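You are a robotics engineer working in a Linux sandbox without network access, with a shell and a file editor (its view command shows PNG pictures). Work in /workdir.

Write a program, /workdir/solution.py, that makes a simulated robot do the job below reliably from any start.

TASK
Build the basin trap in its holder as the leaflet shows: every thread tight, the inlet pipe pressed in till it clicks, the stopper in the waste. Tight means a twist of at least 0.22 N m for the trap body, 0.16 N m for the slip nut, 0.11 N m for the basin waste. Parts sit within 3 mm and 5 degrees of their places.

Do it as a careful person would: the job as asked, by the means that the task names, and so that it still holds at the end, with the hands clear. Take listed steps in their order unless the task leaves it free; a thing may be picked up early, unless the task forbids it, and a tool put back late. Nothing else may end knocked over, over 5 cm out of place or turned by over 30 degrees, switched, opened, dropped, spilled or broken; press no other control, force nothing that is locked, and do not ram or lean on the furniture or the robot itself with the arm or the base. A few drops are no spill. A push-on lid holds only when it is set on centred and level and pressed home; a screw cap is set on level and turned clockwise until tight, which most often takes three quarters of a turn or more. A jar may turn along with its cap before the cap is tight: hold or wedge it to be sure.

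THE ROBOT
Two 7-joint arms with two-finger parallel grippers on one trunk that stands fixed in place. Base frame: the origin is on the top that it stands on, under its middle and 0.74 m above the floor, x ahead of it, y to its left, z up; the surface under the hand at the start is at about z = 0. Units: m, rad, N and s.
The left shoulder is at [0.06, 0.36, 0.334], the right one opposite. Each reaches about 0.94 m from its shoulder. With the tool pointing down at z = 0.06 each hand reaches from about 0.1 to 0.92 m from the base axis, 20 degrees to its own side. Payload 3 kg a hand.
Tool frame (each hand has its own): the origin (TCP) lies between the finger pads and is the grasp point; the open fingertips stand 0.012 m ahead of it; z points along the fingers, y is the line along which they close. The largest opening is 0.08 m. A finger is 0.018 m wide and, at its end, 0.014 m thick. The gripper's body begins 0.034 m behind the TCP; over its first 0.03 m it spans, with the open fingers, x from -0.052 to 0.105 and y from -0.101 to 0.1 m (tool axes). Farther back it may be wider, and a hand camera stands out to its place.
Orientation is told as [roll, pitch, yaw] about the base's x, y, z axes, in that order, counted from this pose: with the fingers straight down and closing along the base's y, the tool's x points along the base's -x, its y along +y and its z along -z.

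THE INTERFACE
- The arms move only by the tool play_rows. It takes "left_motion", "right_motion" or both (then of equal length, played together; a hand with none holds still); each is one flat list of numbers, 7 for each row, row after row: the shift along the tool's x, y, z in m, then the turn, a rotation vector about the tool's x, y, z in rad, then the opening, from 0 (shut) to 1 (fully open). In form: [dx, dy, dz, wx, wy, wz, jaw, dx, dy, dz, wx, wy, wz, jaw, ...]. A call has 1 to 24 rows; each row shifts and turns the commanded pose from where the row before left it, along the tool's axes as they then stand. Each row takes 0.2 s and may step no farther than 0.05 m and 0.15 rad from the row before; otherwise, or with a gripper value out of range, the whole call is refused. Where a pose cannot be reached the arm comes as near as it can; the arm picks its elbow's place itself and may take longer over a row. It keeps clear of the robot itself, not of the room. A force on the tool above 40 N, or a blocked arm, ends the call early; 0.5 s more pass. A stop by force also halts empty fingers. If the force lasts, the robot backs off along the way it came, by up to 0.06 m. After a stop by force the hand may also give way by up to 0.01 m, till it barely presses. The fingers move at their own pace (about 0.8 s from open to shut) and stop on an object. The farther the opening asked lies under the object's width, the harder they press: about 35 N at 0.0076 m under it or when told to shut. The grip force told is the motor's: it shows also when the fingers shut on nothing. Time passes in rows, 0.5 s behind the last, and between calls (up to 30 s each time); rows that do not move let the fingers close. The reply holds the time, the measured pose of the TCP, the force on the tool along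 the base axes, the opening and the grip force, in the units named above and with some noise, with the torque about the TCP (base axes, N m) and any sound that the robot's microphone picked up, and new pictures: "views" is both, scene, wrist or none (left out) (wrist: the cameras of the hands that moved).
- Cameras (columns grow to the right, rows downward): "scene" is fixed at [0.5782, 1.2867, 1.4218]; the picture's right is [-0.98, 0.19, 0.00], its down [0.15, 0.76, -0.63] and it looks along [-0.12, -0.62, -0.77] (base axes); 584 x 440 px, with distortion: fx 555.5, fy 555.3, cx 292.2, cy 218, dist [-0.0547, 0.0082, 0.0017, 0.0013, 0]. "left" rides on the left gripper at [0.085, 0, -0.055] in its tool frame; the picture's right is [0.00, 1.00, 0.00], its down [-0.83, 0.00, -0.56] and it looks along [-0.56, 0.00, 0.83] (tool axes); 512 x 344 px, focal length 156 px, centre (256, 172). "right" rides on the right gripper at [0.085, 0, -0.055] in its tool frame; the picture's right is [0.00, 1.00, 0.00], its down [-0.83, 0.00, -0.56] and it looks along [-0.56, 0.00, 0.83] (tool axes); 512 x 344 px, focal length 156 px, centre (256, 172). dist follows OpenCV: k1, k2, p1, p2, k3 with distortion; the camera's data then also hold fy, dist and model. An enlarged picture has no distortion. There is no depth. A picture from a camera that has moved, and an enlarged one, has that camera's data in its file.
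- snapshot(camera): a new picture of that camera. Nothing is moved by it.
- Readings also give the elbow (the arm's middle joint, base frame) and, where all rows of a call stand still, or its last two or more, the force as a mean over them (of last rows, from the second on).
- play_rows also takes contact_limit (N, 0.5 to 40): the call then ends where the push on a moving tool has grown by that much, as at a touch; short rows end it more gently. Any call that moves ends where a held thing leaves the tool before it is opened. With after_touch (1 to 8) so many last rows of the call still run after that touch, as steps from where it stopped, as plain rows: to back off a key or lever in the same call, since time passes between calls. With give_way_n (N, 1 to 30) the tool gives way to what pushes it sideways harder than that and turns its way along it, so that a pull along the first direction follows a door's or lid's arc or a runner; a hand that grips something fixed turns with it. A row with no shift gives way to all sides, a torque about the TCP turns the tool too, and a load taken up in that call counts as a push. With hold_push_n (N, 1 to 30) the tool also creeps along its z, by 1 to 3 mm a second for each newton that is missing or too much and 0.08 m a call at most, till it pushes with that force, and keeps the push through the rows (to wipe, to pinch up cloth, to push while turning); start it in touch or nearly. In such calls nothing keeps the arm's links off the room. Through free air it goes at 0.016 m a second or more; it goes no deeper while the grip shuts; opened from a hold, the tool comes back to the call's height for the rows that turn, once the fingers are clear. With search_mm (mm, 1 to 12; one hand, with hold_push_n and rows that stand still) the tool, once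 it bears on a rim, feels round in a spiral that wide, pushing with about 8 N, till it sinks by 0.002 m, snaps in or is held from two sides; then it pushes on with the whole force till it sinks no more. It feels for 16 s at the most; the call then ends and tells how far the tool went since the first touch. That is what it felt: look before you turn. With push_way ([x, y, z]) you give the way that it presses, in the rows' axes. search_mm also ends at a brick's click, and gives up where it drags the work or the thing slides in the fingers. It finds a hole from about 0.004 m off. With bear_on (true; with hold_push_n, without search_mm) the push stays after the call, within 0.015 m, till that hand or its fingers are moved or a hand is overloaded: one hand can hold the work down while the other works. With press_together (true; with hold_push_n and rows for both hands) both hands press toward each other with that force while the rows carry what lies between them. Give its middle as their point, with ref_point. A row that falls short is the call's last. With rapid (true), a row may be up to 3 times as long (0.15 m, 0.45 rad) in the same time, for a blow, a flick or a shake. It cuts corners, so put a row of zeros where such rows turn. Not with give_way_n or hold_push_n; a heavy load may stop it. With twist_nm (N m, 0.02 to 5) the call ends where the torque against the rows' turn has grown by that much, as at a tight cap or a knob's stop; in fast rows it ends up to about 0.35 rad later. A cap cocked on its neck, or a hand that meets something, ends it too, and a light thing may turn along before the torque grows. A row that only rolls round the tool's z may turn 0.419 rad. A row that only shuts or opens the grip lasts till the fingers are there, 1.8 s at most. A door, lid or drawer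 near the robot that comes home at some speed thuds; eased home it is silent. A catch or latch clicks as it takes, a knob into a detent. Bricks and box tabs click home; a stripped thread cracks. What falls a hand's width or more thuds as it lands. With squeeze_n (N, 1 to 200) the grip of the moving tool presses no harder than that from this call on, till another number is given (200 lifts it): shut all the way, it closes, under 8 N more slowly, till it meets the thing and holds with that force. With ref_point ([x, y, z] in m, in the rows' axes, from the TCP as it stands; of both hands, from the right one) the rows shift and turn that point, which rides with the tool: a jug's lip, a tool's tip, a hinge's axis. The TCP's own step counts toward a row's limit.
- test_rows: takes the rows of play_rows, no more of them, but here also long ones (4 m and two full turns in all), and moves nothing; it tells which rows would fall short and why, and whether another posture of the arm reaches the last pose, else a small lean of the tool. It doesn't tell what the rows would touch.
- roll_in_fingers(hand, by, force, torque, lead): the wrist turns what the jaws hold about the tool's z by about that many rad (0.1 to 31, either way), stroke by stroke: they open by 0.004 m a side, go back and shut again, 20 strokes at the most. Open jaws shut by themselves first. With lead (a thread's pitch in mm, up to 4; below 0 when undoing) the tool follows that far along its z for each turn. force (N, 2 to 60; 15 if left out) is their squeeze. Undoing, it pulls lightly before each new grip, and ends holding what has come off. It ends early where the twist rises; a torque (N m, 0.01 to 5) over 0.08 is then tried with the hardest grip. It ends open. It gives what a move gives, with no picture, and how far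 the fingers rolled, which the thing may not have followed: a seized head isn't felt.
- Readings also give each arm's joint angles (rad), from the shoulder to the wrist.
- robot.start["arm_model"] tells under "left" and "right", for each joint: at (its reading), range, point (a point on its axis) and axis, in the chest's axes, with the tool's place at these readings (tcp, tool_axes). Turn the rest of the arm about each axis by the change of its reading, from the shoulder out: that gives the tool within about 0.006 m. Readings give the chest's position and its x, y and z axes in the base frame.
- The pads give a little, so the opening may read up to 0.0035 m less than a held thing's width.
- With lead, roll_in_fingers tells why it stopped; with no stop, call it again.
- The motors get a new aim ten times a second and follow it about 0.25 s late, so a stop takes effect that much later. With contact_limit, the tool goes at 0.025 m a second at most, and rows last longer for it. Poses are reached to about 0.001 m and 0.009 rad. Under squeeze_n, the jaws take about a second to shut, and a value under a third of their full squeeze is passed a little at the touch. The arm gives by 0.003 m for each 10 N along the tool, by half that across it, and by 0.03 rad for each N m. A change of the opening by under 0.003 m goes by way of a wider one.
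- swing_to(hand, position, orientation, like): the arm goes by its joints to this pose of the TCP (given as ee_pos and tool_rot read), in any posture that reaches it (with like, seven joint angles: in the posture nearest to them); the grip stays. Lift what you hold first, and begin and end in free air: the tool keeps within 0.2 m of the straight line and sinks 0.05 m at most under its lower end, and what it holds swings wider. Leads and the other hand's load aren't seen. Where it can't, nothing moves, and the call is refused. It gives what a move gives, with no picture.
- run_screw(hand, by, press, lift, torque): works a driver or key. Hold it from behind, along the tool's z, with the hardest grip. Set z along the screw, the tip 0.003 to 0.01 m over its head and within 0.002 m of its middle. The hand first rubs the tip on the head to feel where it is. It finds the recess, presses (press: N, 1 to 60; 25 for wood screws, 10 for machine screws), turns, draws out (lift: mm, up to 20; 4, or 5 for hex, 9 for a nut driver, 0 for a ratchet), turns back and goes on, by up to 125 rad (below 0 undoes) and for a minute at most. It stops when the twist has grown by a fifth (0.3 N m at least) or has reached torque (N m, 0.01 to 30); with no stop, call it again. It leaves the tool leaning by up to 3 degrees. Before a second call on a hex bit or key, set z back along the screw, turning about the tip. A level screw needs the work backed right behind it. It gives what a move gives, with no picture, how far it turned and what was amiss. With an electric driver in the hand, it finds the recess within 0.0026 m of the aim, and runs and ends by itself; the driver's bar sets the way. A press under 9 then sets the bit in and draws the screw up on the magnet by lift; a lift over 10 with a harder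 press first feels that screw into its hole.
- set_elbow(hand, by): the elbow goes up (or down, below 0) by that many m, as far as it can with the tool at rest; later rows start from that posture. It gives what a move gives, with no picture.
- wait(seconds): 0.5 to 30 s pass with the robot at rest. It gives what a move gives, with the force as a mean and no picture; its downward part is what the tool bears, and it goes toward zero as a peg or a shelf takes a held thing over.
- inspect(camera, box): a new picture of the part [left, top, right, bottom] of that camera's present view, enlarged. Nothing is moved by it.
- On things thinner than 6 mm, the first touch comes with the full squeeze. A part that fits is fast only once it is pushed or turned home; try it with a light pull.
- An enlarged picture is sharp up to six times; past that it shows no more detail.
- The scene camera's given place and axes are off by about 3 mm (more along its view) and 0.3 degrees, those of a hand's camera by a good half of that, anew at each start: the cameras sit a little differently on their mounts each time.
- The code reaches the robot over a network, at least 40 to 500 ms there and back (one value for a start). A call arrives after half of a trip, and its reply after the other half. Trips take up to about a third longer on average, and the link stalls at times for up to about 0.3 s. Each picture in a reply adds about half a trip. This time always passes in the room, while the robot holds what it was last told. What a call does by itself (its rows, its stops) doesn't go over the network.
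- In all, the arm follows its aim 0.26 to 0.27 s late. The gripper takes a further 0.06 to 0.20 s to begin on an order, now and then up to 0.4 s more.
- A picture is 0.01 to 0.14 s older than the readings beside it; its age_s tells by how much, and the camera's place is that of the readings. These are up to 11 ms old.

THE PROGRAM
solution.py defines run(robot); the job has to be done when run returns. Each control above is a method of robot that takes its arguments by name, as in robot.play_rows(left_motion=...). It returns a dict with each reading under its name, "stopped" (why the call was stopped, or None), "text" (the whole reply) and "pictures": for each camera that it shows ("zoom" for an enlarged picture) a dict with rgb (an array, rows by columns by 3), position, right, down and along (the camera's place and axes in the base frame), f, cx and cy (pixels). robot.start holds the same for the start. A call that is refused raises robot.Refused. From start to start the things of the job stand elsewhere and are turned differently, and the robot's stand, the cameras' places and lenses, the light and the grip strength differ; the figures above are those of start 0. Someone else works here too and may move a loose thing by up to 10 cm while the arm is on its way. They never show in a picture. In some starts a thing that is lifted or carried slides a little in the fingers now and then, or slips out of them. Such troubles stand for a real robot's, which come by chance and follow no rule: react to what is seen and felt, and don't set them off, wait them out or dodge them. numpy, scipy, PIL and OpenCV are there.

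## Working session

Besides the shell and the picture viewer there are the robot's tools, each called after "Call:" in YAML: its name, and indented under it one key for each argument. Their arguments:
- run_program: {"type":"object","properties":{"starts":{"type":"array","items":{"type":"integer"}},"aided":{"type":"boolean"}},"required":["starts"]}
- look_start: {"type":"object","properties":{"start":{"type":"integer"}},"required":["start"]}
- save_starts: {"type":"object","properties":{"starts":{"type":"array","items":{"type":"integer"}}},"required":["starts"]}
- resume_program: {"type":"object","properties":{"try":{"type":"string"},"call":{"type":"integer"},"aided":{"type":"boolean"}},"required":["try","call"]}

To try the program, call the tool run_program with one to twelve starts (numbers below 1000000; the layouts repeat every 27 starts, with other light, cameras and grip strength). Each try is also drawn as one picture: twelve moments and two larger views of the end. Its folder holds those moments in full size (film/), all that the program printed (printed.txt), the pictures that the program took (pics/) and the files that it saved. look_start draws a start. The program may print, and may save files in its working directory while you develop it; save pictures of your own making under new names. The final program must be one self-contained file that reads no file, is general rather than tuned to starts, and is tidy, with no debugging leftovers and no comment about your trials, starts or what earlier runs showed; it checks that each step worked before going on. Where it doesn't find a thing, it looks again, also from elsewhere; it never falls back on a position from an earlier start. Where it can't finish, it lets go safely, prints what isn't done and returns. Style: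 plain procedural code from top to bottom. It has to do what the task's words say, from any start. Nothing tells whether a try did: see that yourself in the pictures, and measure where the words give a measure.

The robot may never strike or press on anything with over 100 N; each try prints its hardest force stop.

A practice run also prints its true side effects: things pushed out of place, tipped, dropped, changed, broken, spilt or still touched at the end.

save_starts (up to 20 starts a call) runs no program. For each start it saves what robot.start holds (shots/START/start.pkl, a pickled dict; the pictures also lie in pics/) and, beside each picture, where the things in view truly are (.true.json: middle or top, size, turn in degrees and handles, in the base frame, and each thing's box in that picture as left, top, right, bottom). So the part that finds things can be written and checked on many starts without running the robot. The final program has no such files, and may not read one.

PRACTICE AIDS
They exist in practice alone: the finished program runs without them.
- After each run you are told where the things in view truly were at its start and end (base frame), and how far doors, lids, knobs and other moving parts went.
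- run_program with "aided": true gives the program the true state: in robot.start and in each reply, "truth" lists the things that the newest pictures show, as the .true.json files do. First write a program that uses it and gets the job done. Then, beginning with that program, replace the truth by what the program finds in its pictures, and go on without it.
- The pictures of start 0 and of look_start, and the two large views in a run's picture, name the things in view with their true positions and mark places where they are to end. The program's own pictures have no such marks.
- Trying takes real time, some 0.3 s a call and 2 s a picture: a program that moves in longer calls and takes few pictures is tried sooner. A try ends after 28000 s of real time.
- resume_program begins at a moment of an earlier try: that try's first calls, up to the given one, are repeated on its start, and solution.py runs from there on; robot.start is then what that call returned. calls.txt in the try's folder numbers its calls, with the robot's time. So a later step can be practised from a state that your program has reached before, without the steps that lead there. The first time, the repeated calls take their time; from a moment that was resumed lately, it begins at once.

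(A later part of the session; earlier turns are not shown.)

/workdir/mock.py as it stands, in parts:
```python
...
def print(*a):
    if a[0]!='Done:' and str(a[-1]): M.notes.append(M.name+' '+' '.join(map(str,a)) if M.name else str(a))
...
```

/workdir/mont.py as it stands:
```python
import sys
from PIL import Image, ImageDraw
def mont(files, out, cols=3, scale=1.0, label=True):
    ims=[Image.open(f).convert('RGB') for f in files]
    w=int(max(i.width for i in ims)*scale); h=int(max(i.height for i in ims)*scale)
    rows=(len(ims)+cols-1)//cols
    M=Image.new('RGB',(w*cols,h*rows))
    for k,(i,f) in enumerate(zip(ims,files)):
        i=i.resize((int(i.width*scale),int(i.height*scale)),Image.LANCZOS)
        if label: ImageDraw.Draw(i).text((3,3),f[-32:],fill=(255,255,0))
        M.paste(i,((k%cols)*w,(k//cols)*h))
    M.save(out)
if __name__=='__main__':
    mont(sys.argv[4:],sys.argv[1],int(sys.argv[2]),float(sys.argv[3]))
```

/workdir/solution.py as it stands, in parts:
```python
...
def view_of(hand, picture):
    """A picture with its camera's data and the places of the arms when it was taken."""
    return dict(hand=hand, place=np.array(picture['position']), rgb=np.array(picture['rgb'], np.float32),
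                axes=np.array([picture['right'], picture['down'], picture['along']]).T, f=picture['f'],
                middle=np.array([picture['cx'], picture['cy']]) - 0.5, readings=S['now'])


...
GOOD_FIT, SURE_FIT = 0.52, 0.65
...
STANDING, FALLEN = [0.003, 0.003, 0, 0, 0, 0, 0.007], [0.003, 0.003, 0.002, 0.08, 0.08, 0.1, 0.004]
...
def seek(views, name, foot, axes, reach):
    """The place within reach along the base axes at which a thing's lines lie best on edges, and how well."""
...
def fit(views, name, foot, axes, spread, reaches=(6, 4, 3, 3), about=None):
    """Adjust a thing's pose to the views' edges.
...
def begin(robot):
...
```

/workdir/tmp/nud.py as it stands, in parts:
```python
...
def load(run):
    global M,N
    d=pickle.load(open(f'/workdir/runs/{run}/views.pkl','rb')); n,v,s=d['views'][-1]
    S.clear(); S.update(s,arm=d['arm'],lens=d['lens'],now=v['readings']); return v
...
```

View /workdir/runs/069_start1069/film.png

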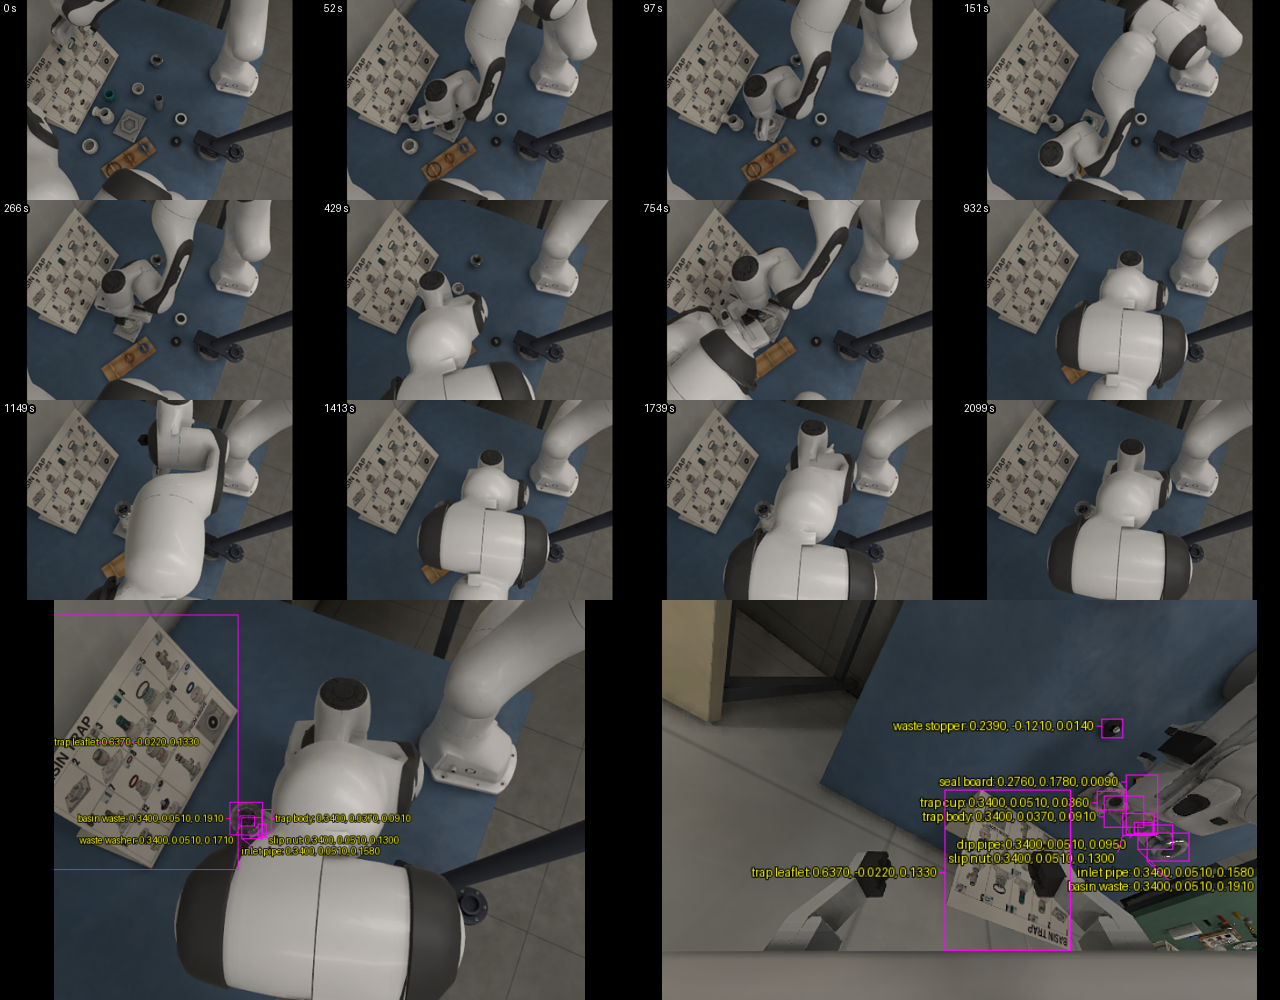

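```bash
cd /workdir; cmp solution.py runs/069_start1069/solution.py && echo same; ls runs/069_start1069/pics | grep png | wc -l; ls runs/069_start1069/pics | grep png | tail -12 | tr '\n' ' '; echo; tail -60 runs/069_start1069/calls.txt | awk '{print $4}' | tr '\n' ' '; python3 mont.py tmp/a.png 4 0.6 $(ls runs/069_start1069/pics/*.png | sort -V | tail -12)
```

```text
same
418
966_zoom.png 967_zoom.png 972_zoom.png 976_left.png 977_zoom.png 978_zoom.png 983_zoom.png 988_left.png 989_zoom.png 990_zoom.png 995_zoom.png 999_left.png 
wait play_rows inspect swing_to swing_to wait snapshot inspect inspect swing_to swing_to wait play_rows inspect swing_to swing_to wait snapshot inspect inspect swing_to swing_to wait play_rows inspect swing_to swing_to wait snapshot inspect inspect swing_to swing_to wait play_rows inspect swing_to swing_to wait snapshot inspect inspect swing_to swing_to wait play_rows inspect swing_to swing_to wait snapshot inspect inspect swing_to swing_to wait play_rows inspect play_rows play_rows 
```

View /workdir/tmp/a.png

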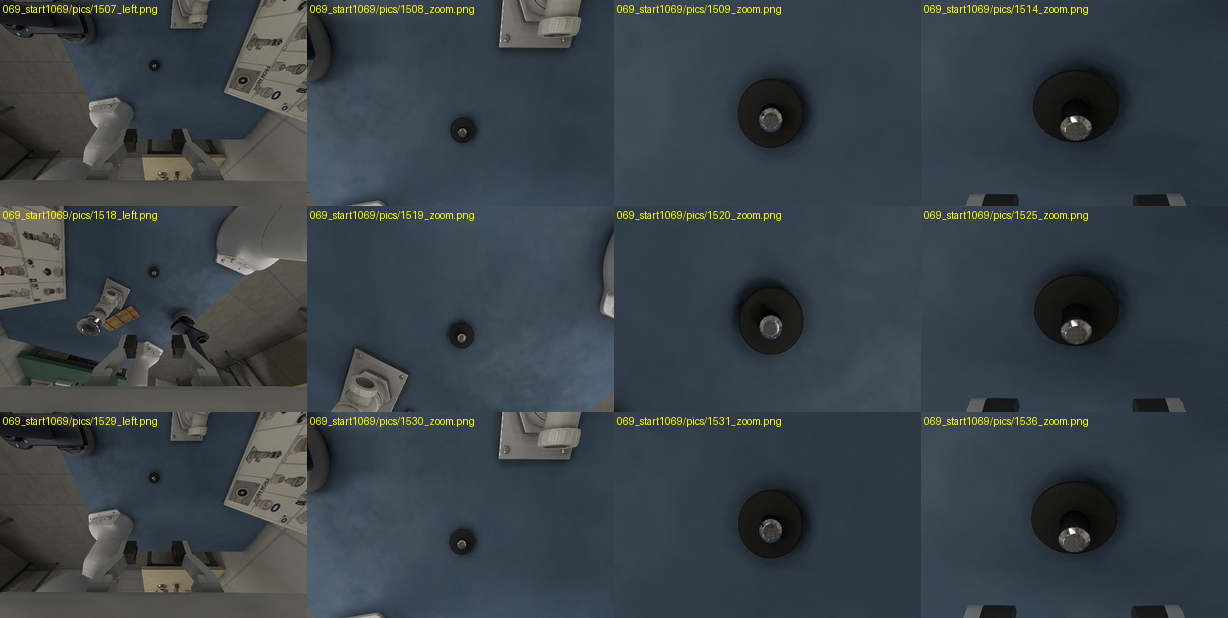

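```bash
cd /workdir; python3 - <<'EOF'
import ast
s=open('solution.py').read(); t=ast.parse(s)
for n in t.body:
    if isinstance(n,ast.FunctionDef) and n.name in ('measure_on_table','fit_fallen','stands_out','view_of','close_up','fit_standing','fit_on_table','search','look_for','fit_upright'):
        print(ast.get_source_segment(s,n)); print()
EOF
cat runs/069_start1069/pics/1536_zoom.json
```

```text
def view_of(hand, picture):
    """A picture with its camera's data and the places of the arms when it was taken."""
    return dict(hand=hand, place=np.array(picture['position']), rgb=np.array(picture['rgb'], np.float32),
                axes=np.array([picture['right'], picture['down'], picture['along']]).T, f=picture['f'],
                middle=np.array([picture['cx'], picture['cy']]) - 0.5, readings=S['now'])

def close_up(hand, points):
    """An enlarged picture that shows all of the points."""
    view = present_view(hand)
    pixels, size = project(view, points), np.array(view['rgb'].shape[1::-1])
    half = size * np.clip((np.ptp(pixels, axis=0) / size).max(), 1 / 6, 1) / 2
    middle = np.clip((pixels.min(0) + pixels.max(0)) / 2, half, size - half)
    return enlarge(hand, [*(middle - half), *(middle + half)])

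def fit_fallen(view, name, middle, reach, known=()):
    """Fit a part that lies near a place in any pose, on the table or on the holder or the board there.

    The best fit is that whose lines lie on edges and whose colour ends at its outline; known poses have a start.
    """
    part = PARTS[name]
    under = max([top for thing, (x, y, radius, top) in obstacles() if thing in ('holder', 'board')
                 and np.hypot(middle[0] - x, middle[1] - y) < radius + part['radius']] + [0])
    poses = [(0, 0)] + [(np.pi, 0)] * (name not in (*SEALS, 'waste stopper'))
    poses += [(tilt, yaw) for tilt in part['lying'] for yaw in YAWS]
    poses += [(0.25, yaw) for yaw in YAWS[::3] if under]
    guesses = []
    for tilt, yaw in poses:
        axes = turned(yaw * UP) @ turned([0, tilt, 0])
        foot = middle - axes[:, 2] * part['height'] / 2
        guesses.append((np.append(foot[:2], foot_height(name, axes) + under / 2), axes))
    colour, clear = likeness(view, name), clear_of_others(view, name, middle)

    def contrast(foot, axes):
        distance = outside_by(view, surfaces(name, foot, axes)[:1], middle)
        inside, outside = ((colour * clear)[band].sum() / max(clear[band].sum(), 0.3 * band.sum(), 1)
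                           for band in (np.abs(distance - side) < 0.002 for side in (-0.0028, 0.0028)))
        return np.clip((inside - outside) / (CHROME_SHARE if part['colour'] == 'chrome' else 1), 0.01, 1)

    fits = [fit([view], name, *guess, FALLEN, wide_reaches(view, middle, 0.0035))
            for guess in [*known, *likely_guesses([view], name, guesses, (reach, reach, under / 2), contrast)]]
    merits = np.array([np.sqrt(quality * contrast(foot, axes)) for foot, axes, _, quality in fits])
    best = np.argmax(merits + 0.06 * (np.arange(len(fits)) < len(known)))
    return *fits[best][:2], merits[best]

def search(name, near=None, charts=()):
    """Look for a part from above: twice round where it was last known, then all over the table."""
    charts = list(charts)
    spots = list(LOOKOUTS) if near is None else [near, near, *sorted(LOOKOUTS, key=lambda s: np.linalg.norm(s - near))]
    for spot in spots:
        for chart in chart_over(spot):
            charts = charts[-3:] + [chart]
            if name in SEALS:
                find_board(charts)
            if name in S['fallen']:
                find_fallen(chart, name)
            if name not in S['things']:
                find_parts(charts, [name])
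            if name not in S['things'] and name not in S['fallen']:
                find_fallen(chart, name)
        if name in S['things']:
            return

def measure_on_table(hand, name):
    """Measure a part from just above it; tells whether it is there."""
    thing, fallen = S['things'][name], name in S['fallen']
    view = close_up(hand, cage(name, thing['foot'], thing['axes'], 0.03 if name == 'trap body' or fallen else 0.012))
    foot, axes = seek([view], name, thing['foot'], thing['axes'], (0.01, 0.01, 0))[0], thing['axes']
    if fallen:
        foot, axes, quality = fit_fallen(view, name, foot + axes[:, 2] * PARTS[name]['height'] / 2, 0.02,
                                         [(foot, axes), (thing['foot'], axes)])
        thing.update(foot=foot, axes=axes)
        if stands_level(name):
            foot, axes = np.append(foot[:2], rest_height(name, foot[None])), turned(bearing(axes[:, 0]) * UP)
    if stands_level(name):
        thing['foot'], thing['axes'], _, quality = fit([view], name, foot, axes, STANDING)
    if name == 'trap body' and quality > GOOD_FIT:
        best_turn([view], name, outlet_lines, np.pi)
    return quality > GOOD_FIT

{"position": [0.2159, -0.0397, 0.1326], "right": [0.9657, 0.2596, 0.0026], "down": [0.2129, -0.7976, 0.5644], "along": [0.1485, -0.5444, -0.8255], "f": 512.6, "cx": 249.4, "cy": 181.8, "age_s": 0.043}
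```

```bash
cd /workdir && timeout 40 python3 - <<'EOF'
import pickle, json, glob, types
exec(open('solution.py').read())
from PIL import Image
begin(types.SimpleNamespace(start=pickle.load(open(sorted(glob.glob('shots/*/start.pkl'))[0],'rb'))))
name='waste stopper'
print('GOOD_FIT',GOOD_FIT)
for n in (1509,1514,1520,1525,1531,1536):
    p=json.load(open('runs/069_start1069/pics/%d_zoom.json'%n)); p['rgb']=np.array(Image.open('runs/069_start1069/pics/%d_zoom.png'%n).convert('RGB'))
    v=view_of('left',p); true=np.array([.239,-.121,0])
    foot=seek([v],name,true,np.eye(3),(0.01,0.01,0))[0]
    r=fit([v],name,foot,np.eye(3),STANDING); r2=fit([v],name,true,np.eye(3),STANDING)
    print(n,'seek',np.round((foot-true)*1000,1),'fit',np.round((r[0]-true)*1000,1),'q %.2f'%r[3],'| from truth q %.2f'%r2[3])
EOF
cmp solution.py runs/069_start1069/solution.py && echo "solution.py is the tested file"
```

```text
GOOD_FIT 0.52
1509 seek [0.9 0.  0. ] fit [ 1.5 -0.1  0. ] q 0.67 | from truth q 0.67
1514 seek [0.  1.8 0. ] fit [0.5 1.9 0. ] q 0.57 | from truth q 0.63
1520 seek [-0.9 -1.8  0. ] fit [-1.2 -1.5  0. ] q 0.71 | from truth q 0.72
1525 seek [0.9 0.9 0. ] fit [0.6 1.5 0. ] q 0.60 | from truth q 0.58
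1531 seek [0.9 0.  0. ] fit [ 1.6 -0.1  0. ] q 0.66 | from truth q 0.66
1536 seek [0.  1.8 0. ] fit [0.3 1.7 0. ] q 0.59 | from truth q 0.60
solution.py is the tested file
```

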